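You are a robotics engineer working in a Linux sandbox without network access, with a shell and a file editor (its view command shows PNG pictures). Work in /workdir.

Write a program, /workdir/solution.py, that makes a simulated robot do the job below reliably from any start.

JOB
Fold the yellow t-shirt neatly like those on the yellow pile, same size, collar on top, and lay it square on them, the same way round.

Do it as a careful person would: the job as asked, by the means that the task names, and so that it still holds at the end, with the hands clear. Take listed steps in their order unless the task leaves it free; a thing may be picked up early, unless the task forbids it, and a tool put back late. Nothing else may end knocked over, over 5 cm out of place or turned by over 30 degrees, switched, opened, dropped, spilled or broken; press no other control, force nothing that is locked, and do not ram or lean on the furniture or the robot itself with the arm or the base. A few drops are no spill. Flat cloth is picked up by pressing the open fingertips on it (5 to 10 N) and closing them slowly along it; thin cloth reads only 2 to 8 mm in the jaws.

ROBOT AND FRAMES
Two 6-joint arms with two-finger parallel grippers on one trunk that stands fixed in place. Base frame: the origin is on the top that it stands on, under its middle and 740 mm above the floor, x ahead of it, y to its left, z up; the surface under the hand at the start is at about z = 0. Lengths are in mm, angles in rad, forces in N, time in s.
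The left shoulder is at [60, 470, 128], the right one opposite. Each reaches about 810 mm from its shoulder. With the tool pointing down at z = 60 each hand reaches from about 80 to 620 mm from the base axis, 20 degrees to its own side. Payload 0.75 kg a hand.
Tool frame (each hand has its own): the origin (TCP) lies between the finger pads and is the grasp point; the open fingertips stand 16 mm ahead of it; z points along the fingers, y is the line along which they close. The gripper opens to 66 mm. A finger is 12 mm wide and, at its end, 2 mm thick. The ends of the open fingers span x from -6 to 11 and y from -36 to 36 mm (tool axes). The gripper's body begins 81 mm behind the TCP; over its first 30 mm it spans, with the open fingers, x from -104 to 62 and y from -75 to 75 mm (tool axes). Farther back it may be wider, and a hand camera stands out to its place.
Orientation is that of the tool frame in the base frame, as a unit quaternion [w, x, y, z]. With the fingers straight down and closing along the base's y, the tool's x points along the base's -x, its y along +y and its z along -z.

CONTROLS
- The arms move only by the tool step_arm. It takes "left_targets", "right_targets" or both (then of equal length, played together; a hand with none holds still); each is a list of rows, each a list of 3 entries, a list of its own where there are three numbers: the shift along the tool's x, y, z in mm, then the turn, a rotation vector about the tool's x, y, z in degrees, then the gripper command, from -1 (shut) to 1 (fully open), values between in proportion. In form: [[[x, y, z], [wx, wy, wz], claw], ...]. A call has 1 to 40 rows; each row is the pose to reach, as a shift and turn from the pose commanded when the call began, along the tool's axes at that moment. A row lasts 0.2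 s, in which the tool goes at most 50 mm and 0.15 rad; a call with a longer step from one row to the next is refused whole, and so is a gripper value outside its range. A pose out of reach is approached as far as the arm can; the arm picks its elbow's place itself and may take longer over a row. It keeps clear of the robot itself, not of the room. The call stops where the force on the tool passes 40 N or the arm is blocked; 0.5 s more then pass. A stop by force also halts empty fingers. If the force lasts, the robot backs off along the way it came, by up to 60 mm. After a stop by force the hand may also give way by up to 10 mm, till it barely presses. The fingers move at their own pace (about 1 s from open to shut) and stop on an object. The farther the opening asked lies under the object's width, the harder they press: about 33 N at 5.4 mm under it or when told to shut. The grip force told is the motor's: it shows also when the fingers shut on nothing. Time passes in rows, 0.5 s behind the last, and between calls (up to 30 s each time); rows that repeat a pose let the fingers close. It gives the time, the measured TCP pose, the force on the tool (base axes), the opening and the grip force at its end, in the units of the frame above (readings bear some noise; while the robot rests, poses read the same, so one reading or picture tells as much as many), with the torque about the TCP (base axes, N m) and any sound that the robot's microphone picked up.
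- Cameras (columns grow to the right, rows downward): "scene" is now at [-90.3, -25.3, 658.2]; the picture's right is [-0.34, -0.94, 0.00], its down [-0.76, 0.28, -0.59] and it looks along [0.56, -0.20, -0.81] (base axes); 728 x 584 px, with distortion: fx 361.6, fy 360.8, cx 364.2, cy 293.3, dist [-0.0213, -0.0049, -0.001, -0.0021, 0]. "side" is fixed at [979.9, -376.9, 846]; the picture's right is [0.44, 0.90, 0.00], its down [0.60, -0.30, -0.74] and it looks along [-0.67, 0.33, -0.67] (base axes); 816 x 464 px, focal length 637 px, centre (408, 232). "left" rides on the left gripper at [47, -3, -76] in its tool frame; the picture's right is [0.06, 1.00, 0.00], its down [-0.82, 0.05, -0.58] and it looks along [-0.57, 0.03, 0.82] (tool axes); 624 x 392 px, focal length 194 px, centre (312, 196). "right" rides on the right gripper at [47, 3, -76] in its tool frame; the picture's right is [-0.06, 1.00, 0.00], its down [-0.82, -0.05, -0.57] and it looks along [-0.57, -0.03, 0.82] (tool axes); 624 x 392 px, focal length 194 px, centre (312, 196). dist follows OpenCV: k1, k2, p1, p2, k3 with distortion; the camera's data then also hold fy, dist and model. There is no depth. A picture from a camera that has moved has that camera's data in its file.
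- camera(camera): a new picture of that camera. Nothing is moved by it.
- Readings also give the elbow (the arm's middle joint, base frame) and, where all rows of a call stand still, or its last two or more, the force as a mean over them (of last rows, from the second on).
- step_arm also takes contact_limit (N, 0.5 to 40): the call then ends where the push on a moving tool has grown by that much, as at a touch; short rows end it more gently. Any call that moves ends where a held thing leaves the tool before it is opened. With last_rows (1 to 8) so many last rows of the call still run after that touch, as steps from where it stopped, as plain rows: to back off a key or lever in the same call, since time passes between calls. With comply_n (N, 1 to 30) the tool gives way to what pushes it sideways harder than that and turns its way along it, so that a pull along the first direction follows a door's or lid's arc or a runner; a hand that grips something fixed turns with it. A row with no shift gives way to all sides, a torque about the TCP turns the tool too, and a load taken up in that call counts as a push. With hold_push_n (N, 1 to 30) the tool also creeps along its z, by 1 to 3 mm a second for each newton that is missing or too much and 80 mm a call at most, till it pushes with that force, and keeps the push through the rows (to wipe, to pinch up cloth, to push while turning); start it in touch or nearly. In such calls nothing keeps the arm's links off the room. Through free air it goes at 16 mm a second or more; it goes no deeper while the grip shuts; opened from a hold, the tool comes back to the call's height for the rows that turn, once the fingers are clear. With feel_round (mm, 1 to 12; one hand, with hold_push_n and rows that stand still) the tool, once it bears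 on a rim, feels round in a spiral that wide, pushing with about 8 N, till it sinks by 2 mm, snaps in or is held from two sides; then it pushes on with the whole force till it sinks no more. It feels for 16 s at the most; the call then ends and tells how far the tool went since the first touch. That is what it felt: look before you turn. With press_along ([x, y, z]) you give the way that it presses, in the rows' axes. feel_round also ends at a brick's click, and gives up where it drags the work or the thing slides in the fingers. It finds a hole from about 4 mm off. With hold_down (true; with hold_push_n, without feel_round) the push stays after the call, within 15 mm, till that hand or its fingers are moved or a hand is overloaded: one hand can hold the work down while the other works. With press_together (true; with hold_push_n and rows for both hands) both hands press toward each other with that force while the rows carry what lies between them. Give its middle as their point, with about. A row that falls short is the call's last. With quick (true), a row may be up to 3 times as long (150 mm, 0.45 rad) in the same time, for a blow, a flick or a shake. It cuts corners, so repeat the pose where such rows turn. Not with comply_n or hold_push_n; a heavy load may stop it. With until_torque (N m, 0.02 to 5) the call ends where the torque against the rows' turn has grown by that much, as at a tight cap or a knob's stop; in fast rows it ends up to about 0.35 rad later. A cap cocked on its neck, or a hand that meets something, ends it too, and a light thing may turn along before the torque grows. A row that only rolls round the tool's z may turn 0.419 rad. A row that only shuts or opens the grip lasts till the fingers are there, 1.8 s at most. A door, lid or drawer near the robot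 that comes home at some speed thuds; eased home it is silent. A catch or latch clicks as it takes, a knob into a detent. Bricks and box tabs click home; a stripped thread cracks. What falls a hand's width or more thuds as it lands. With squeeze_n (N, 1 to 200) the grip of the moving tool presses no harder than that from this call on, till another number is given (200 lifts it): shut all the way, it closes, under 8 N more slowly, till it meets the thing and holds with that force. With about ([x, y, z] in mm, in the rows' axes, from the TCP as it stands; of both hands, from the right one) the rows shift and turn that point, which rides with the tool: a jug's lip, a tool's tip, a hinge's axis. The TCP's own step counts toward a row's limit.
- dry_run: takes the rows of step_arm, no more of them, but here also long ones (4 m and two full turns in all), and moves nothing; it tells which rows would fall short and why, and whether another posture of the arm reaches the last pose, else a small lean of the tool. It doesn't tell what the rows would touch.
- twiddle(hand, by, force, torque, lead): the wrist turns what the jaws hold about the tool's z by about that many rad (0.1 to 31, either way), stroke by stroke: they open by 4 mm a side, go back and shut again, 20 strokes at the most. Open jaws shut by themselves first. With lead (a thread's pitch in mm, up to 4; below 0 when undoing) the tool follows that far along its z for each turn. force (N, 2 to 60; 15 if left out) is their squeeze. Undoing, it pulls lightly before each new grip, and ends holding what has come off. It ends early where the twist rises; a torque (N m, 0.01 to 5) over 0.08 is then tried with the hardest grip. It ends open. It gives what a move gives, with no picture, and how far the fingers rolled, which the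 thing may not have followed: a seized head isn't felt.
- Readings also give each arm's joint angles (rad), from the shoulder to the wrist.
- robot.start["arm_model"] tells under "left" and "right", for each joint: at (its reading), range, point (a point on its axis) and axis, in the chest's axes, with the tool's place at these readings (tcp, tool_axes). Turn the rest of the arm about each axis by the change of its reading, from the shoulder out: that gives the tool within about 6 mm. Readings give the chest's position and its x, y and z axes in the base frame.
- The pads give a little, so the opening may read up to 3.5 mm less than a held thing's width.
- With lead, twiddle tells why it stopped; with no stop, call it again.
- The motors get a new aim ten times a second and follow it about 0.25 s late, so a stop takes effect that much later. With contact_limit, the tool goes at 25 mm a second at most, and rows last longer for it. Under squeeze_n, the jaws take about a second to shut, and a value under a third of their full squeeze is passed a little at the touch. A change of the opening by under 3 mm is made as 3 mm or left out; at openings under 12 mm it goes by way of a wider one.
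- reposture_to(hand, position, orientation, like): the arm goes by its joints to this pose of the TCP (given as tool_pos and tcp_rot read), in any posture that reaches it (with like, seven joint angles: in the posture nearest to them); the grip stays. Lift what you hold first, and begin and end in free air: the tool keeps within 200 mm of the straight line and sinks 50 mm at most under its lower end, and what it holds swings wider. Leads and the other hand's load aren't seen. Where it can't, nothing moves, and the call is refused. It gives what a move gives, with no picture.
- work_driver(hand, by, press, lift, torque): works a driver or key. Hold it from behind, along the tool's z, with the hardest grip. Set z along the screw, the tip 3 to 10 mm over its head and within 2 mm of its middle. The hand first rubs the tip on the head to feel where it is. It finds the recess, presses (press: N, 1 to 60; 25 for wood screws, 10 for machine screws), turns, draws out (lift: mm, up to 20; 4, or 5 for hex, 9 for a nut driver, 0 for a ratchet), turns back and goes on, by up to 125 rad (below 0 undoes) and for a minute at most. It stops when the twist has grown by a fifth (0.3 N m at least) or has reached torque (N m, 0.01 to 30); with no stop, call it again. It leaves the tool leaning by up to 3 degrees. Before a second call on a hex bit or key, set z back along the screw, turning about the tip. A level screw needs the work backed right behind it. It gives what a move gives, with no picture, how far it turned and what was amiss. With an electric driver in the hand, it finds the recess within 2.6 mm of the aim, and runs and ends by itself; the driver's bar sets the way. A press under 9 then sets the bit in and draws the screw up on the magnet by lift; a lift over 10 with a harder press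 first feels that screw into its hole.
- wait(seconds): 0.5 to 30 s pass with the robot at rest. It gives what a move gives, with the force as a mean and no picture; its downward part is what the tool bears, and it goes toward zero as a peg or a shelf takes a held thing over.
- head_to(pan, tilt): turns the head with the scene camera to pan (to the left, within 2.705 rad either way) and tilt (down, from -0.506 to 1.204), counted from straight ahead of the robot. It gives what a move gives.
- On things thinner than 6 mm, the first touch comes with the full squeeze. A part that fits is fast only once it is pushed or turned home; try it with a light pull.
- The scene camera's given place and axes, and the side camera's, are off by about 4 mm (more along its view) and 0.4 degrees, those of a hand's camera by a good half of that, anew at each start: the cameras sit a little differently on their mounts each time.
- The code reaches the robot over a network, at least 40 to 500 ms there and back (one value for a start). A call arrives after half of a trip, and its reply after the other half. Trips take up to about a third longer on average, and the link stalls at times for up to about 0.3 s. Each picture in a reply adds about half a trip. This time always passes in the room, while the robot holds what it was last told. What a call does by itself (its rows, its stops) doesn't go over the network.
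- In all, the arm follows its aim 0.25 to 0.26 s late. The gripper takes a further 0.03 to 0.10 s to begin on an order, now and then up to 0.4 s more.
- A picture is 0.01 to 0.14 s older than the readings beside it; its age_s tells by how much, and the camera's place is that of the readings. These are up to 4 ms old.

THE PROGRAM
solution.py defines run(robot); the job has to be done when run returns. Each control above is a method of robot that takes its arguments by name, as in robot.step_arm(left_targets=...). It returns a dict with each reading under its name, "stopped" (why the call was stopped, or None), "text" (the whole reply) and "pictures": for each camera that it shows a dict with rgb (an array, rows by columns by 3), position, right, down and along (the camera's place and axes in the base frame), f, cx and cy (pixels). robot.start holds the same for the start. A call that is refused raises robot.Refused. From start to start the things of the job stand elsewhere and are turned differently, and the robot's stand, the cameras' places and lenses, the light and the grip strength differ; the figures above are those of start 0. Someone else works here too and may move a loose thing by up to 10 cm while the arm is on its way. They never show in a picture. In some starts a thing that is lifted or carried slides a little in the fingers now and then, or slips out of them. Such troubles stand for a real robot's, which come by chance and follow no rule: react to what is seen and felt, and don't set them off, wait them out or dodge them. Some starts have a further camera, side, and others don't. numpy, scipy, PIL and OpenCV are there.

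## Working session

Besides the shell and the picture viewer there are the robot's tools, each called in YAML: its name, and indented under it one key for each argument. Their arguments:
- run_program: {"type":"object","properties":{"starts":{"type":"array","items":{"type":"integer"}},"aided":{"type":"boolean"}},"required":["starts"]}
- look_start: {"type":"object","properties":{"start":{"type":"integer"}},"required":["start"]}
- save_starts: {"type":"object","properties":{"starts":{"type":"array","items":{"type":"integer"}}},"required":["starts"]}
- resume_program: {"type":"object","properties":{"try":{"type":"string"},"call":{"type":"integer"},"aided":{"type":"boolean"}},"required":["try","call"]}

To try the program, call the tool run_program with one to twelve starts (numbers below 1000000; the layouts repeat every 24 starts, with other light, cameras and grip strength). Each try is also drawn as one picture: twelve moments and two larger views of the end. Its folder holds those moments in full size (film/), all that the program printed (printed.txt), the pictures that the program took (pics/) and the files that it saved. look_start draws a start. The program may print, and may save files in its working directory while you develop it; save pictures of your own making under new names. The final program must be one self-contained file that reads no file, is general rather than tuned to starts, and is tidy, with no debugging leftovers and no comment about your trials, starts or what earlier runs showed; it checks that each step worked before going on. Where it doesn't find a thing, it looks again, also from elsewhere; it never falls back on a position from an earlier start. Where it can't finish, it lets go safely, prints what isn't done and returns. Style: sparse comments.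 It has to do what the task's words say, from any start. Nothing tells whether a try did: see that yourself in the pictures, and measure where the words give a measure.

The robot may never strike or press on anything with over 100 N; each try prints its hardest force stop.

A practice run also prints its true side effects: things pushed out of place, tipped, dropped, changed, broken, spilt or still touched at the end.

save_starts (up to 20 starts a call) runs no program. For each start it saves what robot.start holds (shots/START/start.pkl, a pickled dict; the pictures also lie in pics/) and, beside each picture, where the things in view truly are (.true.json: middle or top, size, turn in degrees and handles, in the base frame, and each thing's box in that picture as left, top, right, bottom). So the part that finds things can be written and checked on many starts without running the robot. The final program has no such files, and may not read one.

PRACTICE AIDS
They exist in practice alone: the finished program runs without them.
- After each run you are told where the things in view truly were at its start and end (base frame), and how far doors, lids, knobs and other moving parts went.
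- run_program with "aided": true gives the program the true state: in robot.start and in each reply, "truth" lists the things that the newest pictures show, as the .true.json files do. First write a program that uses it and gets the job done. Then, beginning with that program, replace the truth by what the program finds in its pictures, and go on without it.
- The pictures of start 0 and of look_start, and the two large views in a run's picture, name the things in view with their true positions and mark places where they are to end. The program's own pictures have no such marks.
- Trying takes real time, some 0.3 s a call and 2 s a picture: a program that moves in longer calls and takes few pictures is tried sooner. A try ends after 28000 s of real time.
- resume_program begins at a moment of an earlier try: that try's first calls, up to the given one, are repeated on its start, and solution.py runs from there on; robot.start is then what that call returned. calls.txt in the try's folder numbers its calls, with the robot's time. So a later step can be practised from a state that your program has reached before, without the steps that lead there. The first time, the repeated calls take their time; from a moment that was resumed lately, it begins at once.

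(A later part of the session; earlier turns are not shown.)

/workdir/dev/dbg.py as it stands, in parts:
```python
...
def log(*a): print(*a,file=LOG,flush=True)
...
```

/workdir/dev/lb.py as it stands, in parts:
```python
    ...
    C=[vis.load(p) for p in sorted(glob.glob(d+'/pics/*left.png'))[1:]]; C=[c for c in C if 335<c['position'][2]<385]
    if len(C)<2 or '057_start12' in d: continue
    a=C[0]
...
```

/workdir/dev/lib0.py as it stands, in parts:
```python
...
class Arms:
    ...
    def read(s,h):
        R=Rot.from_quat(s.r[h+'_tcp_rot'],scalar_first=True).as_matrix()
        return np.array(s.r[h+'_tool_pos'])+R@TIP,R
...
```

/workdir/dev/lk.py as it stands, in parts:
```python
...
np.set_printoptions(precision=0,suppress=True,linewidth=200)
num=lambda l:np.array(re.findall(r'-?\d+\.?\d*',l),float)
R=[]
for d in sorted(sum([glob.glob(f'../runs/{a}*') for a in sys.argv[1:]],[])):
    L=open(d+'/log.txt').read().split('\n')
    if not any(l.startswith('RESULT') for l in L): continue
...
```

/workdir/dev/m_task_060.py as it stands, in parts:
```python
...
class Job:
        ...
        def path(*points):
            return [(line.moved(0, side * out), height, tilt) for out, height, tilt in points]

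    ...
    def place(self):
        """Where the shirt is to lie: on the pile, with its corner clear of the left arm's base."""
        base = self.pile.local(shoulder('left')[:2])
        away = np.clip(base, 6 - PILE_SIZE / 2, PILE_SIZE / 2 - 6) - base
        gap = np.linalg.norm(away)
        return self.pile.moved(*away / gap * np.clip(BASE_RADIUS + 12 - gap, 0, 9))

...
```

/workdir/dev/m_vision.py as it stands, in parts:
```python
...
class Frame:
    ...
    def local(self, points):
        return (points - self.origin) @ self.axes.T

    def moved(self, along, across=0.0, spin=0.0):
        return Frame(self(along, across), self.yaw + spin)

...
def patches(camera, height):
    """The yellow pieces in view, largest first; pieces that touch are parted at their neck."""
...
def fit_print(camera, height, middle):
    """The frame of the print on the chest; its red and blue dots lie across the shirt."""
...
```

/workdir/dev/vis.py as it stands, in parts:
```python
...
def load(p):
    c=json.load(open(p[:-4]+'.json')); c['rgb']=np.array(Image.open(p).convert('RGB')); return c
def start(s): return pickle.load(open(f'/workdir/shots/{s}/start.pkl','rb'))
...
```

```bash
cd /workdir/dev; python3 lb.py 059 060 061 | tail -42; grep -h SWEEP_ALLOWANCE\ = ../runs/059_start36/solution.py ../runs/060_start96/solution.py ../runs/062_start84/solution.py
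```

```text
60_106 pile 367 610 4 sw -113 | land 10 9 -5.5 (-6.7) | end 11 4 -6.0 (-2.7) | d 6 5 n2
60_105 pile 348 551 -2 sw -104 | land 7 14 -2.5 (-9.2) | end 9 12 -4.5 (-4.9) | d 5 4 n2
59_41 pile 437 423 -14 sw -99 | land 0 12 8.5 (9.9) | end 2 10 8.0 (5.7) | d 8 4 n2
61_65 pile 432 425 -14 sw -99 | land -5 -4 7.0 (6.0) | end 0 -3 3.5 (3.9) | d 6 6 n2
61_70 pile 305 492 -14 sw -97 | land 2 7 3.0 (1.9) | end 7 7 2.5 (0.0) | d 5 1 n1
59_46 pile 306 491 -14 sw -97 | land 7 2 1.5 (-3.3) | end 7 2 1.5 (-3.3) | d 5 -10 n0
59_36 pile 355 506 15 sw -69 | land 1 5 1.0 (0.9) | end 1 5 1.0 (0.9) | d 7 11 n0
61_60 pile 353 501 15 sw -67 | land 9 6 -1.5 (-2.2) | end 9 6 -1.5 (-2.2) | d 4 9 n0
61_66 pile 298 324 -22 sw -62 | land 3 -8 3.0 (-0.0) | end 3 -8 3.0 (-0.0) | d 6 13 n0
59_39 pile 287 530 13 sw -62 | land 6 -4 4.0 (2.1) | end 6 -4 4.0 (2.1) | d 6 9 n0
59_42 pile 299 320 -22 sw -62 | land 2 -5 2.0 (2.1) | end 2 -5 2.0 (2.1) | d 2 12 n0
61_63 pile 287 526 13 sw -59 | land -2 6 1.0 (1.2) | end 6 2 1.5 (1.0) | d 5 -3 n1
60_107 pile 331 437 6 sw -55 | land 4 1 2.5 (1.2) | end 4 1 2.5 (1.2) | d 8 8 n0
61_68 pile 301 470 5 sw -51 | land 4 -11 -4.0 (-2.5) | end 5 -8 -2.0 (-1.5) | d 5 5 n2
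59_44 pile 301 468 6 sw -49 | land 7 -10 6.5 (5.4) | end 4 -5 6.0 (1.1) | d 5 3 n2
60_96 pile 349 335 3 sw -45 | land 7 -5 2.5 (-0.1) | end 7 -5 2.5 (-0.1) | d 5 1 n0
60_102 pile 242 231 -18 sw -31 | land 4 -7 4.5 (5.0) | end 4 -5 3.5 (5.2) | d 8 6 n1
60_100 pile 291 270 -5 sw -30 | land 8 -0 2.5 (2.6) | end 8 -0 2.5 (2.6) | d 6 4 n0
61_71 pile 289 509 22 sw -26 | land 3 13 -3.5 (-10.3) | end 5 12 -2.0 (-6.0) | d 3 9 n2
59_47 pile 291 509 22 sw -26 | land -0 7 4.5 (1.6) | end 5 6 2.5 (-0.3) | d 6 -3 n1
59_37 pile 261 249 -4 sw -17 | land 2 6 -3.5 (-3.4) | end 2 6 -3.5 (-3.4) | d 4 2 n0
61_61 pile 256 253 -3 sw -14 | land -3 2 5.5 (4.4) | end -1 2 6.0 (0.7) | d 3 5 n1
60_103 pile 250 288 -10 sw -12 | land 9 -5 1.5 (-2.4) | end 9 -5 1.5 (-2.4) | d 5 12 n0
60_104 pile 330 414 29 sw -11 | land 1 7 -2.0 (-5.7) | end 4 5 -2.0 (-2.2) | d 3 -2 n1
60_97 pile 254 240 13 sw 6 | land 7 -3 1.5 (1.1) | end 7 -3 1.5 (1.1) | d 7 9 n0
59_38 pile 303 305 26 sw 6 | land -6 -2 0.5 (-0.8) | end -2 -1 0.0 (-0.9) | d 7 4 n1
61_62 pile 300 306 26 sw 7 | land -3 -41 -1.0 (4.7) | end 5 -16 3.5 (-1.2) | d 2 60 n2
60_99 pile 208 268 -8 sw 20 | land 10 8 -6.5 (-9.5) | end 10 4 -2.5 (-2.1) | d 4 1 n1
59_43 pile 237 266 22 sw 29 | land 7 0 0.0 (0.7) | end 7 0 0.0 (0.7) | d 8 -9 n0
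61_67 pile 240 274 21 sw 30 | land 2 -10 2.0 (-0.1) | end 4 -0 1.0 (-4.6) | d 5 6 n1
59_45 pile 270 303 33 sw 31 | land -9 -6 0.5 (0.9) | end -6 -5 2.0 (-0.2) | d 1 3 n1
61_69 pile 269 305 33 sw 32 | land -3 -9 1.0 (0.1) | end 3 -5 -1.0 (-1.9) | d 0 -0 n1
60_98 pile 213 254 20 sw 36 | land 4 4 -9.0 (-8.1) | end 5 4 -10.5 (-1.5) | d 3 14 n1
61_64 pile 247 268 37 sw 38 | land -6 -11 -1.5 (-5.0) | end 2 -5 -1.0 (-3.4) | d 2 4 n1
59_40 pile 246 268 37 sw 38 | land -2 -6 2.5 (-1.7) | end -2 -6 2.5 (-1.7) | d 7 3 n0
60_101 pile 222 282 28 sw 53 | land -7 -13 3.5 (-3.3) | end 0 -7 0.5 (-1.7) | d 6 10 n1
59.0 [ 1.  -0.   2.3  1.2  1.9  0.4  2.2  0.2  5.3  2.4] [4.9 6.4 3.1 3.5 3.8 5.2 2.8 2.4 2.1 6.6]
60.0 [ 5.4  0.8 -0.6 -2.9  6.5  0.4 -0.9 -0.6  5.5  5.9] [4.6 7.5 4.2 4.7 2.9 5.5 4.1 2.6 1.7 4.6]
61.0 [ 0.  -5.   0.9 -0.2  4.  -1.3  1.1 -1.3  3.9  9.6] [ 4.4 13.6  3.3  4.3  2.8  7.3  2.5  2.6  1.7 15.8]
SWEEP_ALLOWANCE = (-6.5, -2.5, 3.5)
SWEEP_ALLOWANCE = (-6.5, -2.5, 2.0)
SWEEP_ALLOWANCE = (-7.0, -2.0, 2.7)
```

```bash
cd /workdir/dev; cat ab.py; cat ab2.py; python3 - <<'E'
import json,glob
for f in sorted(glob.glob('../shots/[0-3]/pics/*scene.true.json')):
    for t in json.load(open(f)) if isinstance(json.load(open(f)),list) else json.load(open(f)).get('things',[]):
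        if 'yellow' in t['name']: print(f[3:11],t)
E
```

```text
# ab.py RUN.. : from-above picture at the end, with the pile's outline from the picture before
import sys,glob,pickle
exec(open('m_motion.py').read()+open('m_vision.py').read())
import vis
ims=[]
for d in sorted(sum([glob.glob(f'../runs/{a}*') for a in sys.argv[1:]],[])):
    C=[vis.load(p) for p in sorted(glob.glob(d+'/pics/*left.png'))[1:]]; C=[c for c in C if 335<c['position'][2]<385]
    if len(C)<2: continue
    a,b=C[0],C[-1]
    p=min([p for p in patches(a,39) if p.motif is not None],key=lambda p:np.linalg.norm(p.motif-a['position'][:2])); F=fit_print(a,39,p.motif).moved(44)
    g=np.arange(150,-150,-1/1.5); U,W=np.meshgrid(g,g,indexing='ij'); XY=F.origin+np.dstack([U,W])@F.axes
    im=cv2.remap(b['rgb'],project(b,np.dstack([XY,np.full(U.shape,54.)])).astype(np.float32),None,cv2.INTER_CUBIC); k=lambda u,v:(int((150-v)*1.5),int((150-u)*1.5))
    for m,col in (0,(255,0,255)),(25,(0,200,255)),(-25,(0,200,255)): cv2.rectangle(im,k(114.5+m,94.5+m),k(-114.5-m,-94.5-m),col,1)
    cv2.putText(im,d[8:],(5,14),0,.5,(255,0,255),2); ims.append(im)
vis.sheet(ims,4,'/workdir/tmp/b.png')
# all from-above pictures of some tries, with the pile's real outline
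import sys,glob,pickle
exec(open('m_motion.py').read()+open('m_vision.py').read())
import vis
ims=[]
for d in sorted(sum([glob.glob(f'../runs/{a}') for a in sys.argv[1:]],[])):
    C=[vis.load(p) for p in sorted(glob.glob(d+'/pics/*left.png'))[1:]]; C=[c for c in C if 335<c['position'][2]<385]; a=C[0]
    p=min([p for p in patches(a,39) if p.motif is not None],key=lambda p:np.linalg.norm(p.motif-a['position'][:2])); F=fit_print(a,39,p.motif).moved(44)
    p=min(patches(a,30),key=lambda p:np.linalg.norm(p.middle-F.origin))
    g=np.arange(150,-150,-1/1.5); U,W=np.meshgrid(g,g,indexing='ij'); XY=F.origin+np.dstack([U,W])@F.axes
    for n,b in enumerate(C):
        z=54. if n else 30.
        im=cv2.remap(b['rgb'],project(b,np.dstack([XY,np.full(U.shape,z)])).astype(np.float32),None,cv2.INTER_CUBIC); k=lambda u,v:(int((150-v)*1.5),int((150-u)*1.5))
        for e in F.local(p.edge): cv2.circle(im,k(*e),0,(255,0,255),1)
        q=min(patches(b,z),key=lambda p:np.linalg.norm(p.middle-F.origin)); B,s=q.box(F.yaw); E=B.local(q.edge)
        print(d[8:],n,'box',s.round(),'extent',(np.ptp(E,axis=0)+2).round(),F.local(B.origin).round(),round(B.yaw-F.yaw,1),'print',F.local(q.motif).round(),round(fit_print(b,z,q.motif).yaw-F.yaw,1))
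        cv2.putText(im,d[8:]+f' {n}',(5,14),0,.5,(255,0,255),2); ims.append(im)
vis.sheet(ims,4,'/workdir/tmp/b.png')
shots/0/ {'name': 'yellow t-shirt', 'centre': [401.0, -83.0, 2.0], 'corners': [[197.0, 116.0, 2.0], [147.0, -213.0, 2.0], [477.0, -350.0, 3.0], [552.0, 149.0, 3.0]], 'top_z': 8.0, 'own_corners': [[197.0, 116.0, 2.0], [147.0, -213.0, 2.0], [477.0, -350.0, 3.0], [552.0, 149.0, 3.0]], 'lies_open': 1.0, 'neck': [602.0, -113.0, 2.0], 'box': [199, 226, 414, 409]}
shots/0/ {'name': 'folded yellow t-shirt', 'centre': [350.0, 330.0, 31.0], 'size': [189.0, 229.0, 21.0], 'yaw': -87.0, 'tilt': 0, 'foot_top_z': [21.0, 42.0], 'box': [57, 313, 163, 435]}
shots/0/ {'name': 'folded yellow t-shirt', 'centre': [363.0, 324.0, 10.0], 'size': [189.0, 229.0, 21.0], 'yaw': -89.0, 'tilt': 0, 'foot_top_z': [-2.0, 22.0], 'box': [79, 317, 168, 433]}
shots/1/ {'name': 'yellow t-shirt', 'centre': [373.0, -88.0, 2.0], 'corners': [[146.0, 84.0, 2.0], [137.0, -248.0, 2.0], [481.0, -343.0, 3.0], [494.0, 161.0, 3.0]], 'top_z': 8.0, 'own_corners': [[146.0, 84.0, 2.0], [137.0, -248.0, 2.0], [481.0, -343.0, 3.0], [494.0, 161.0, 3.0]], 'lies_open': 1.0, 'neck': [576.0, -93.0, 2.0], 'box': [285, 264, 488, 430]}
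shots/1/ {'name': 'folded yellow t-shirt', 'centre': [249.0, 242.0, 31.0], 'size': [189.0, 229.0, 21.0], 'yaw': -76.0, 'tilt': 0, 'foot_top_z': [21.0, 42.0], 'box': [187, 330, 283, 440]}
shots/1/ {'name': 'folded yellow t-shirt', 'centre': [263.0, 243.0, 10.0], 'size': [189.0, 229.0, 21.0], 'yaw': -79.0, 'tilt': 0, 'foot_top_z': [-2.0, 22.0], 'box': [223, 336, 286, 436]}
shots/2/ {'name': 'yellow t-shirt', 'centre': [458.0, -56.0, 2.0], 'corners': [[250.0, 139.0, 2.0], [207.0, -191.0, 2.0], [540.0, -321.0, 3.0], [605.0, 178.0, 3.0]], 'top_z': 31.0, 'own_corners': [[250.0, 139.0, 2.0], [207.0, -191.0, 2.0], [540.0, -321.0, 3.0], [605.0, 178.0, 3.0]], 'lies_open': 1.0, 'neck': [657.0, -81.0, 4.0], 'box': [189, 261, 376, 420]}
shots/2/ {'name': 'folded yellow t-shirt', 'centre': [215.0, 247.0, 31.0], 'size': [189.0, 229.0, 21.0], 'yaw': -67.0, 'tilt': 0, 'foot_top_z': [21.0, 42.0], 'box': [97, 390, 235, 540]}
shots/2/ {'name': 'folded yellow t-shirt', 'centre': [228.0, 243.0, 10.0], 'size': [189.0, 229.0, 21.0], 'yaw': -69.0, 'tilt': 0, 'foot_top_z': [-2.0, 22.0], 'box': [174, 391, 238, 520]}
shots/3/ {'name': 'yellow t-shirt', 'centre': [372.0, -66.0, 2.0], 'corners': [[160.0, 125.0, 2.0], [124.0, -206.0, 2.0], [458.0, -329.0, 3.0], [514.0, 173.0, 3.0]], 'top_z': 8.0, 'own_corners': [[160.0, 125.0, 2.0], [124.0, -206.0, 2.0], [458.0, -329.0, 3.0], [514.0, 173.0, 3.0]], 'lies_open': 1.0, 'neck': [574.0, -88.0, 2.0], 'box': [227, 174, 470, 367]}
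shots/3/ {'name': 'folded yellow t-shirt', 'centre': [213.0, 255.0, 31.0], 'size': [189.0, 229.0, 21.0], 'yaw': -98.0, 'tilt': 0, 'foot_top_z': [21.0, 42.0], 'box': [109, 286, 239, 411]}
shots/3/ {'name': 'folded yellow t-shirt', 'centre': [222.0, 239.0, 10.0], 'size': [189.0, 229.0, 21.0], 'yaw': -100.0, 'tilt': 0, 'foot_top_z': [-2.0, 22.0], 'box': [169, 289, 247, 410]}
```

```bash
cd /workdir/dev; python3 ab2.py 062_start46 062_start85 062_start84 062_start105
```

```text
062_start105 0 box [214. 182.] extent [227. 190.] [-4. -5.] 0.0 print [-44.  -1.] 0.0
062_start105 1 box [218. 199.] extent [236. 210.] [ -2. -17.] -0.5 print [-25. -20.] -6.4
062_start105 2 box [218. 201.] extent [233. 214.] [ -2. -14.] -1.0 print [-24. -13.] -4.3
062_start105 3 box [218. 201.] extent [232. 211.] [ -2. -13.] -1.5 print [-25. -13.] -4.1
062_start46 0 box [205. 172.] extent [217. 182.] [-6. -3.] 0.5 print [-44.  -1.] -0.0
062_start46 1 box [208. 177.] extent [224. 186.] [1. 7.] -1.0 print [0. 9.] -3.2
062_start84 0 box [210. 175.] extent [221. 184.] [-6. -0.] 0.0 print [-44.   1.] 0.0
062_start84 1 box [216. 185.] extent [231. 198.] [ 0. -6.] 11.0 print [-23. -20.] 9.6
062_start84 2 box [216. 184.] extent [232. 197.] [ 1. -6.] 11.5 print [-23. -15.] 6.0
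062_start84 3 box [214. 182.] extent [231. 193.] [-0. -5.] 11.0 print [-26. -10.] 2.0
062_start85 0 box [210. 176.] extent [221. 184.] [-6. -3.] 0.5 print [-44.  -0.] 0.0
062_start85 1 box [213. 183.] extent [228. 189.] [1. 4.] 0.5 print [-18.   3.] 0.3
```

View /workdir/tmp/b.png

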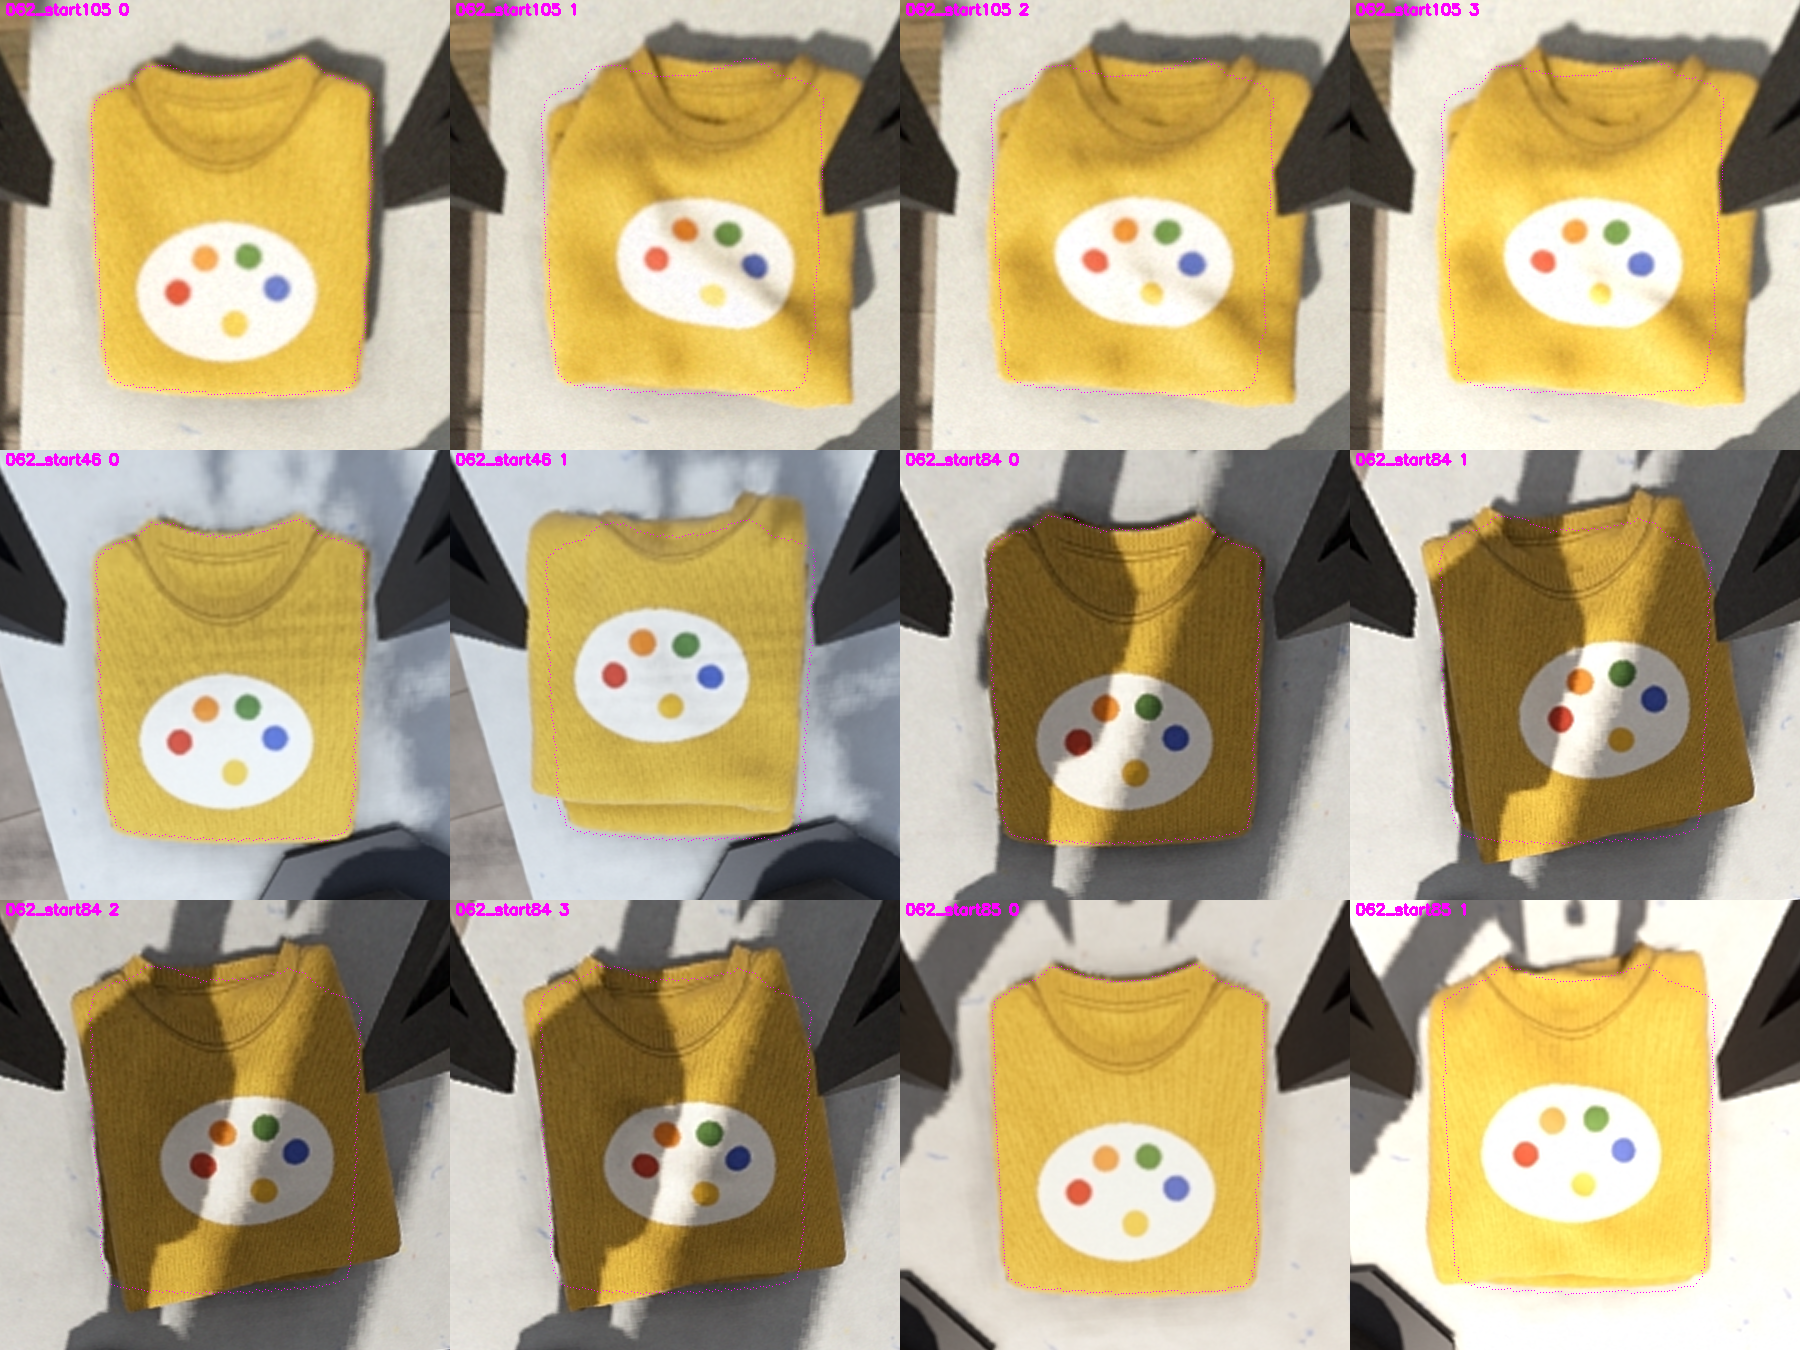

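```bash
cd /workdir/dev; cat > ll.py <<'E'
import sys,glob,pickle,re,os
exec(open('m_motion.py').read()+open('m_vision.py').read()+open('m_task_060.py').read())
import vis
np.set_printoptions(precision=1,suppress=True,linewidth=200)
num=lambda l:np.array(re.findall(r'-?\d+\.?\d*',l),float)
R=[]
for d in sorted(sum([glob.glob(f'../runs/{a}*') for a in sys.argv[1:]],[])):
    C=[vis.load(p) for p in sorted(glob.glob(d+'/pics/*left.png'))[1:]]; C=[c for c in C if 335<c['position'][2]<385]
    if len(C)<2 or d[8:] in ('057_start12','061_start62'): continue
    a=C[0]
    p=min([p for p in patches(a,39) if p.motif is not None],key=lambda p:np.linalg.norm(p.motif-a['position'][:2])); F=fit_print(a,39,p.motif).moved(44)
    bias=F.local(Job.place(type('J',(),dict(pile=F))).origin)
    def ex(q):
        E=F.local(q.edge); n=E[E[:,0]<-50,1]; f=E[E[:,0]>50,1]; return [E[:,0].min(),E[:,0].max(),n.max(),n.min(),f.max(),f.min()]
    q=min(patches(C[1],55),key=lambda p:np.linalg.norm(p.middle-F.origin)); M=fit_print(C[1],55,q.motif)
    bn=[np.nan]*7
    if os.path.exists(d+'/log.txt'): bn=num([l for l in open(d+'/log.txt') if l.startswith('bundle')][-1])
    R.append([*bias,*F.local(q.motif),M.yaw-F.yaw,*ex(q),*ex(p),*bn[3:7]]); r=np.array(R[-1]).round(); print(f'{d[8:]:13} bias',r[:2],'print',r[2:5],'ext',r[5:11],'pile',r[11:17],r[17:])
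R=np.array(R); print(np.nanmean(R,0),np.nanstd(R,0),sep='\n')
E
python3 ll.py 059 060 061 062
```

```text
059_start36   bias [0. 0.] print [-29.  -2.   1.] ext [-120.  113.  102.  -88.  104.  -93.] pile [-112.  105.   83.  -86.   90.  -91.] [nan nan nan nan]
059_start37   bias [0. 0.] print [-28.   6.  -3.] ext [-113.  110.   98.  -81.   89.  -93.] pile [-111.  103.   81.  -87.   86.  -91.] [nan nan nan nan]
059_start38   bias [0. 0.] print [-36.  -3.  -1.] ext [-126.  111.   86.  -97.   89. -100.] pile [-113.  105.   82.  -90.   88.  -93.] [nan nan nan nan]
059_start39   bias [0. 0.] print [-23.  -9.   2.] ext [-116.  116.   86. -102.   91.  -96.] pile [-115.  105.   83.  -87.   88.  -90.] [nan nan nan nan]
059_start40   bias [0. 0.] print [-31.  -9.  -2.] ext [-122.  110.   81.  -99.   84. -102.] pile [-111.  102.   83.  -88.   89.  -92.] [nan nan nan nan]
059_start41   bias [0. 0.] print [-32.   8.  10.] ext [-132.  112.   96.  -90.  114.  -81.] pile [-111.  100.   82.  -85.   86.  -87.] [nan nan nan nan]
059_start42   bias [0. 0.] print [-24.  -8.   2.] ext [-121.  113.   87.  -99.   92. -104.] pile [-111.  105.   83.  -86.   89.  -91.] [nan nan nan nan]
059_start43   bias [0. 0.] print [-19.   6.   1.] ext [-109.  122.   82.  -86.   87.  -88.] pile [-111.  105.   82.  -86.   91.  -93.] [nan nan nan nan]
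059_start44   bias [0. 0.] print [-22. -21.   5.] ext [-114.  119.   79. -118.   84. -104.] pile [-113.  103.   82.  -88.   88.  -92.] [nan nan nan nan]
059_start45   bias [0. 0.] print [-39. -11.   1.] ext [-132.  101.   82. -100.   83. -100.] pile [-110.  101.   82.  -87.   88.  -91.] [nan nan nan nan]
059_start46   bias [0. 0.] print [-9. 14. -3.] ext [-107.  112.   76.  -79.   84.  -86.] pile [-109.  101.   78.  -84.   84.  -91.] [nan nan nan nan]
059_start47   bias [ 2. -0.] print [-29.  10.   2.] ext [-122.  112.   93.  -83.   98.  -86.] pile [-114.  101.   82.  -87.   87.  -91.] [nan nan nan nan]
060_start100  bias [0. 0.] print [-19.   3.   3.] ext [-108.  116.   87.  -95.   90.  -87.] pile [-111.  101.   82.  -85.   86.  -92.] [nan nan nan nan]
060_start101  bias [0. 0.] print [-37. -12.  -3.] ext [-131.  103.   80. -108.   82. -110.] pile [-111.  104.   83.  -86.   88.  -90.] [nan nan nan nan]
060_start102  bias [0. 0.] print [-23. -11.   5.] ext [-125.  122.   81. -110.   86. -103.] pile [-113.  107.   83.  -89.   89.  -94.] [nan nan nan nan]
060_start103  bias [0. 0.] print [-11. -10.  -2.] ext [-107.  122.   89. -103.   89. -101.] pile [-111.  102.   81.  -86.   87.  -88.] [nan nan nan nan]
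060_start104  bias [0. 0.] print [-28.   9.  -6.] ext [-114.  110.  100.  -81.   92.  -85.] pile [-111.  101.   84.  -86.   86.  -90.] [nan nan nan nan]
060_start105  bias [0. 0.] print [-12.  17.  -9.] ext [-109.  119.  107.  -83.  102.  -88.] pile [-111.  107.   81.  -91.   87.  -95.] [nan nan nan nan]
060_start106  bias [0. 0.] print [-7. 13. -7.] ext [-107.  118.  107.  -83.   98.  -91.] pile [-112.  104.   84.  -87.   88.  -91.] [nan nan nan nan]
060_start107  bias [0. 0.] print [-26.  -5.   1.] ext [-115.  110.   88.  -91.   93.  -94.] pile [-111.  102.   81.  -85.   86.  -91.] [nan nan nan nan]
060_start96   bias [0. 0.] print [-19.  -2.  -0.] ext [-109.  116.   83. -102.   82.  -97.] pile [-112.  101.   82.  -86.   88.  -90.] [nan nan nan nan]
060_start97   bias [0. 0.] print [-24.  -6.   1.] ext [-113.  116.   85.  -98.   88.  -97.] pile [-111.  100.   81.  -86.   86.  -90.] [nan nan nan nan]
060_start98   bias [0. 0.] print [-29.  -5.  -8.] ext [-116.  109.  105.  -86.   90. -102.] pile [-110.  100.   81.  -86.   86.  -89.] [nan nan nan nan]
060_start99   bias [ 5. -7.] print [ -4.  14. -10.] ext [-108.  122.  107.  -84.   96.  -93.] pile [-112.  103.   84.  -88.   88.  -92.] [nan nan nan nan]
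061_start60   bias [0. 0.] print [-16.   1.  -2.] ext [-105.  118.   97.  -84.   99.  -91.] pile [-110.  103.   82.  -85.   88.  -89.] [nan nan nan nan]
061_start61   bias [0. 0.] print [-34.  -5.   4.] ext [-130.  111.   90.  -97.   93.  -86.] pile [-111.  102.   81.  -87.   87.  -91.] [nan nan nan nan]
061_start63   bias [0. 0.] print [-32.   6.   1.] ext [-123.  110.   93.  -82.   96.  -83.] pile [-113.  104.   84.  -87.   89.  -89.] [nan nan nan nan]
061_start64   bias [0. 0.] print [-33.  -9.  -5.] ext [-126.  105.   80. -103.   83. -110.] pile [-113.  104.   85.  -86.   89.  -91.] [nan nan nan nan]
061_start65   bias [0. 0.] print [-36. -11.   6.] ext [-136.  108.   86. -101.   95.  -94.] pile [-112.  102.   84.  -87.   87.  -91.] [nan nan nan nan]
061_start66   bias [0. 0.] print [-23. -10.  -0.] ext [-121.  116.   86. -106.   90. -111.] pile [-111.  105.   83.  -86.   89.  -92.] [nan nan nan nan]
061_start67   bias [0. 0.] print [-32. -16.  -0.] ext [-113.  117.   78. -110.   84. -111.] pile [-110.  105.   82.  -88.   90.  -94.] [nan nan nan nan]
061_start68   bias [0. 0.] print [-24. -15.  -3.] ext [-118.  115.   79. -105.   85. -112.] pile [-112.  105.   82.  -88.   89.  -93.] [nan nan nan nan]
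061_start69   bias [0. 0.] print [-32. -15.   0.] ext [-120.  106.   77. -100.   81. -101.] pile [-110.  102.   82.  -86.   86.  -91.] [nan nan nan nan]
061_start70   bias [0. 0.] print [-26.   1.   2.] ext [-117.  119.   88.  -87.  100.  -88.] pile [-112.  105.   81.  -87.   87.  -93.] [nan nan nan nan]
061_start71   bias [ 3. -0.] print [-21.  39. -10.] ext [-120.  108.  114.  -83.  103.  -86.] pile [-112.  101.   82.  -87.   86.  -91.] [nan nan nan nan]
062_start105  bias [0. 0.] print [-25. -20.  -6.] ext [-120.  115.   85. -115.   85. -123.] pile [-112.  107.   81.  -90.   87.  -95.] [214. 202. -24.  -8.]
062_start46   bias [0. 0.] print [-0.  9. -3.] ext [-105.  115.   93.  -80.   97.  -85.] pile [-109.  101.   78.  -84.   85.  -91.] [210. 178. -24.  -3.]
062_start62   bias [0. 0.] print [-26. -23.   5.] ext [-125.  119.   83. -116.   85. -114.] pile [-113.  105.   85.  -90.   88.  -95.] [210. 181. -24.  -2.]
062_start71   bias [ 4. -0.] print [-31.  -7.   2.] ext [-125.  111.   97. -112.   90.  -86.] pile [-112.  100.   82.  -87.   86.  -90.] [215. 184. -24.  -4.]
062_start84   bias [0. 0.] print [-23. -20.  10.] ext [-124.  119.   80. -117.   99.  -90.] pile [-111.  102.   82.  -85.   87.  -89.] [213. 178. -29.  -6.]
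062_start85   bias [0. 0.] print [-18.   3.   0.] ext [-107.  117.   98.  -88.   96.  -86.] pile [-111.  103.   81.  -86.   86.  -90.] [213. 185. -27.  -4.]
062_start87   bias [0. 0.] print [-23.  -6.   6.] ext [-114.  115.   80. -104.   88.  -93.] pile [-111.   99.   81.  -87.   86.  -89.] [211. 180. -25.   1.]
062_start88   bias [0. 0.] print [-32.  -4.  -6.] ext [-117.  104.   89.  -90.   80. -102.] pile [-110.   98.   81.  -86.   85.  -89.] [207. 176. -26.  -3.]
062_start90   bias [0. 0.] print [-41. -12.   5.] ext [-131.  110.   75. -109.   86.  -94.] pile [-110.  104.   81.  -84.   90.  -91.] [214. 173. -27.  -3.]
062_start92   bias [0. 0.] print [-20. -10.  -1.] ext [-109.  116.   85.  -97.   91. -104.] pile [-114.  101.   82.  -86.   87.  -91.] [211. 182. -27.  -4.]
062_start98   bias [0. 0.] print [-27.   5.  -3.] ext [-113.  109.   88.  -82.   82.  -85.] pile [-110.  100.   81.  -85.   85.  -89.] [218. 178. -28.  -4.]
[   0.3   -0.2  -24.7   -2.8   -0.4 -117.8  113.5   88.9  -96.    90.7  -96.  -111.4  102.8   82.   -86.6   87.4  -91.1  212.3  181.6  -25.8   -3.6]
[ 1.   1.1  8.9 11.8  4.7  8.1  5.2  9.4 11.4  7.2  9.7  1.2  2.2  1.4  1.5  1.5  1.7  2.7  7.4  1.8  2.2]
```

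```bash
cd /workdir/dev; cat h2.py; cat mk.sh fin.sh; grep -E '^(seen|pile|bundle|above)' ../runs/062_start84/log.txt | tail -5; grep ^seen ../runs/062_start84/log.txt; tail -32 ../runs/062_start84/log.txt | cut -c1-140; sed -n 120,134p ../runs/062_start84/calls.txt; python3 -c "
import pickle;s=pickle.load(open('../shots/0/start.pkl','rb'));print([(j['range']) for j in s['arm_model']['left']['joints']] if isinstance(s['arm_model']['left'],dict) and 'joints' in s['arm_model']['left'] else s['arm_model']['left'])"
```

```text
def run(robot):
    J=resumed(robot,([0.3,-0.3,0.6,0.2,1.2,0.3],[-1.8,1,-1.4,3.5,2.8,-0.9],[6.4,2])); A=J.arms
    P=J.pile=Frame((237.5,301.9),-9.9); rot=facing(P.yaw)
    A.move({'left':[(at(P(-15,10),110),rot,62),(at(P(-15,10),52),rot,62)]},100)
    A.move({'left':[(at(P(-15,10),52),rot,62)]},30); J.park(['left'])
    survey(J,J.pile,75,'end')
cd /workdir; cat dev/m_motion.py dev/m_vision.py dev/m_task.py dev/dbg.py dev/$1.py > solution.py; python3 -m py_compile solution.py
cd /workdir; cat dev/m_motion.py dev/m_vision.py dev/m_task.py | grep -v '#D$' > solution.py; python3 -m py_compile solution.py; awk 'length>120{print "long",NR}' solution.py; grep -n "log(\|truth\|open(" solution.py; wc -l solution.py
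pile <[351.7 478.6] 18.6> (<[336.7 462.7] 17.6>, array([210.8, 184.6])) 352.0
bundle <[314.1 -18.4] 19.2> [213.1 178.2] [-29.   -5.9] ([(-90, -92, 87), (0, -88, 89), (80, -86, 91)], 'u', [(-70, -107, 110), (0, -106, 100), (70, -108, 111)])
pile <[351.6 478.6] 18.5> (<[336.4 463.3] 17.5>, array([210.8, 184.4])) 352.0
bundle <[314.2 -18.4] 19.7> [213.2 178.2] [-29.1  -5.6] ([(-90, -91, 87), (0, -88, 89), (80, -87, 91)], 'u', [(-70, -108, 109), (0, -107, 100), (70, -108, 112)])
above [-3.7 -6.7 -0.3]
seen 6 {'left': array([ 2.5, -0.8,  1. , -5.9, -0. , -1.3]), 'right': array([-1.4, -0.2,  0.2,  2.3,  1.7,  0.3])} [3.2 2.9 0. ]
smooth t181.3 w1702 | l [319 520  75] e[ 1 -2 -1] F[-9 -6  3] op 44.1 0 
smooth t183.2 w1717 | l [387 538  75] e[-1 -2 -1] F[-12  -7   1] op 44.1 0 
      T [[413, 505, 43], [432, 476, 48], [353, 512, 57], [384, 437, 43], [460, 504, 44], [353, 458, 80]] 54.0
smooth t184.7 w1738 | l [387 538  60] e[ 2 -1  1] F[-2 -1  6] op 6.1 15 
      T [[415, 503, 43], [432, 475, 48], [354, 511, 53], [384, 436, 43], [462, 504, 43], [355, 457, 77]] 54.0
smooth t186.1 w1759 | l [380 557  60] e[ 0 -3 -2] F[11  7 -1] op 6.1 15 
      T [[413, 514, 43], [433, 486, 49], [351, 520, 51], [385, 443, 43], [458, 522, 43], [353, 466, 75]] 53.0
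smooth t187.6 w1779 | l [380 557  75] e[ 0 -3 -5] F[ 8  6 -7] op 44.1 0 
smooth t189.4 w1796 | l [388 633  75] e[ 1 -2 -3] F[-11 -11   2] op 44.1 0 
smooth t191.1 w1797 | l [386 623 170] e[ 0 -2 -6] F[ 1  1 -6] op 44.1 0 
from_above t193.6 w1800 | l [345 476 259] e[ 1  3 -1] F[14  2  7] op 65.7 0 
RESULT [ 2.7 -7.5] 10.4 26 [214.6 185. ] 157
square t195.8 w1803 | l [342 475  92] e[-2 -1  3] F[7 2 2] op 61.9 0 
press t197.2 w1812 | l [342 475  53] e[-1 -2  1] F[2 1 8] op 61.9 1 
      T [[414, 515, 43], [433, 487, 49], [352, 520, 48], [385, 444, 43], [459, 522, 43], [354, 466, 72]] 51.0
square t198.8 w1847 | l [335 484  53] e[-1 -4 -1] F[11 -4  3] op 61.6 0 
      T [[414, 516, 43], [432, 488, 50], [352, 521, 47], [385, 445, 43], [458, 522, 43], [352, 469, 74]] 51.0
park t201.3 w1865 | l [290 300 290] e[-2  2  1] F[ -7   6 -10] op 35.7 0 
      T [[414, 516, 43], [433, 488, 49], [351, 521, 51], [385, 445, 43], [458, 523, 43], [353, 468, 71]] 52.0
from_above t204.0 w1869 | l [345 476 259] e[ 1  2 -2] F[15  2  8] op 65.7 0 
RESULT [ 3.2 -5.5] 8.9 21 [213.7 184.6] 158
square t206.3 w1874 | l [342 475  92] e[-1 -3  1] F[5 1 3] op 62.7 0 
press t208.3 w1887 | l [342 475  53] e[-1 -2  1] F[1 0 6] op 60.8 0 
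press t209.2 w1899 | l [342 475  50] e[ 0 -2  2] F[ 1  1 10] op 60.8 1 
      T [[414, 516, 43], [433, 488, 49], [352, 521, 48], [385, 445, 42], [458, 523, 43], [353, 468, 74]] 51.0
square t210.6 w1919 | l [335 481  50] e[ 0 -4  1] F[11 -4  6] op 60.4 0 
      T [[414, 516, 43], [432, 488, 51], [352, 522, 47], [384, 445, 42], [457, 520, 44], [350, 471, 76]] 52.0
park t213.1 w1933 | l [290 300 290] e[0 2 0] F[-7  6 -9] op 36.1 0 
      T [[414, 516, 43], [432, 487, 50], [352, 522, 51], [384, 445, 43], [456, 521, 43], [350, 470, 71]] 52.0
from_above t215.7 w1935 | l [345 476 259] e[-1  2  0] F[14  2  8] op 65.7 0 
RESULT [ 1.5 -3.7] 6.4 15 [212.2 182. ] 158
park t218.4 w1940 | l [290 300 290] e[-1 -1 -3] F[ 1  0 -5] op 35.3 0 
120 218.4 s step_arm
{'at': [0.92014, 0.38537, 0.0, 1.00985, 0.0, 1.76104, 0.91804], 'range': [[-3.05433, 3.05433], [-1.81514, 1.22173], [0.0, 0.0], [0.03491, 3.10669], [-3.05433, 3.05433], [-1.8326, 2.19911], [-3.05433, 3.05433]], 'point': [[60.0, 470.0, -48.0], [60.0, 470.0, 0.0], [60.0, 470.0, 0.0], [161.7, 336.4, 255.7], [281.0, 179.7, 290.6], [340.6, 101.3, 308.1], [339.7, 102.5, 203.3]], 'axis': [[0.0, 0.0, -1.0], [0.7957, 0.6057, 0.0], [0.0, 0.0, 0.0], [0.7957, 0.6057, 0.0], [-0.5964, 0.7835, -0.1747], [0.7957, 0.6057, 0.0], [0.0088, -0.0117, 0.9999]], 'slides': [False, False, False, False, False, False, False], 'tcp': [338.9, 103.7, 108.3], 'tool_axes': [[-1.0, 0.0013, 0.0081], [0.0014, 0.9999, 0.0117], [-0.008, 0.0117, -0.9999]]}
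```

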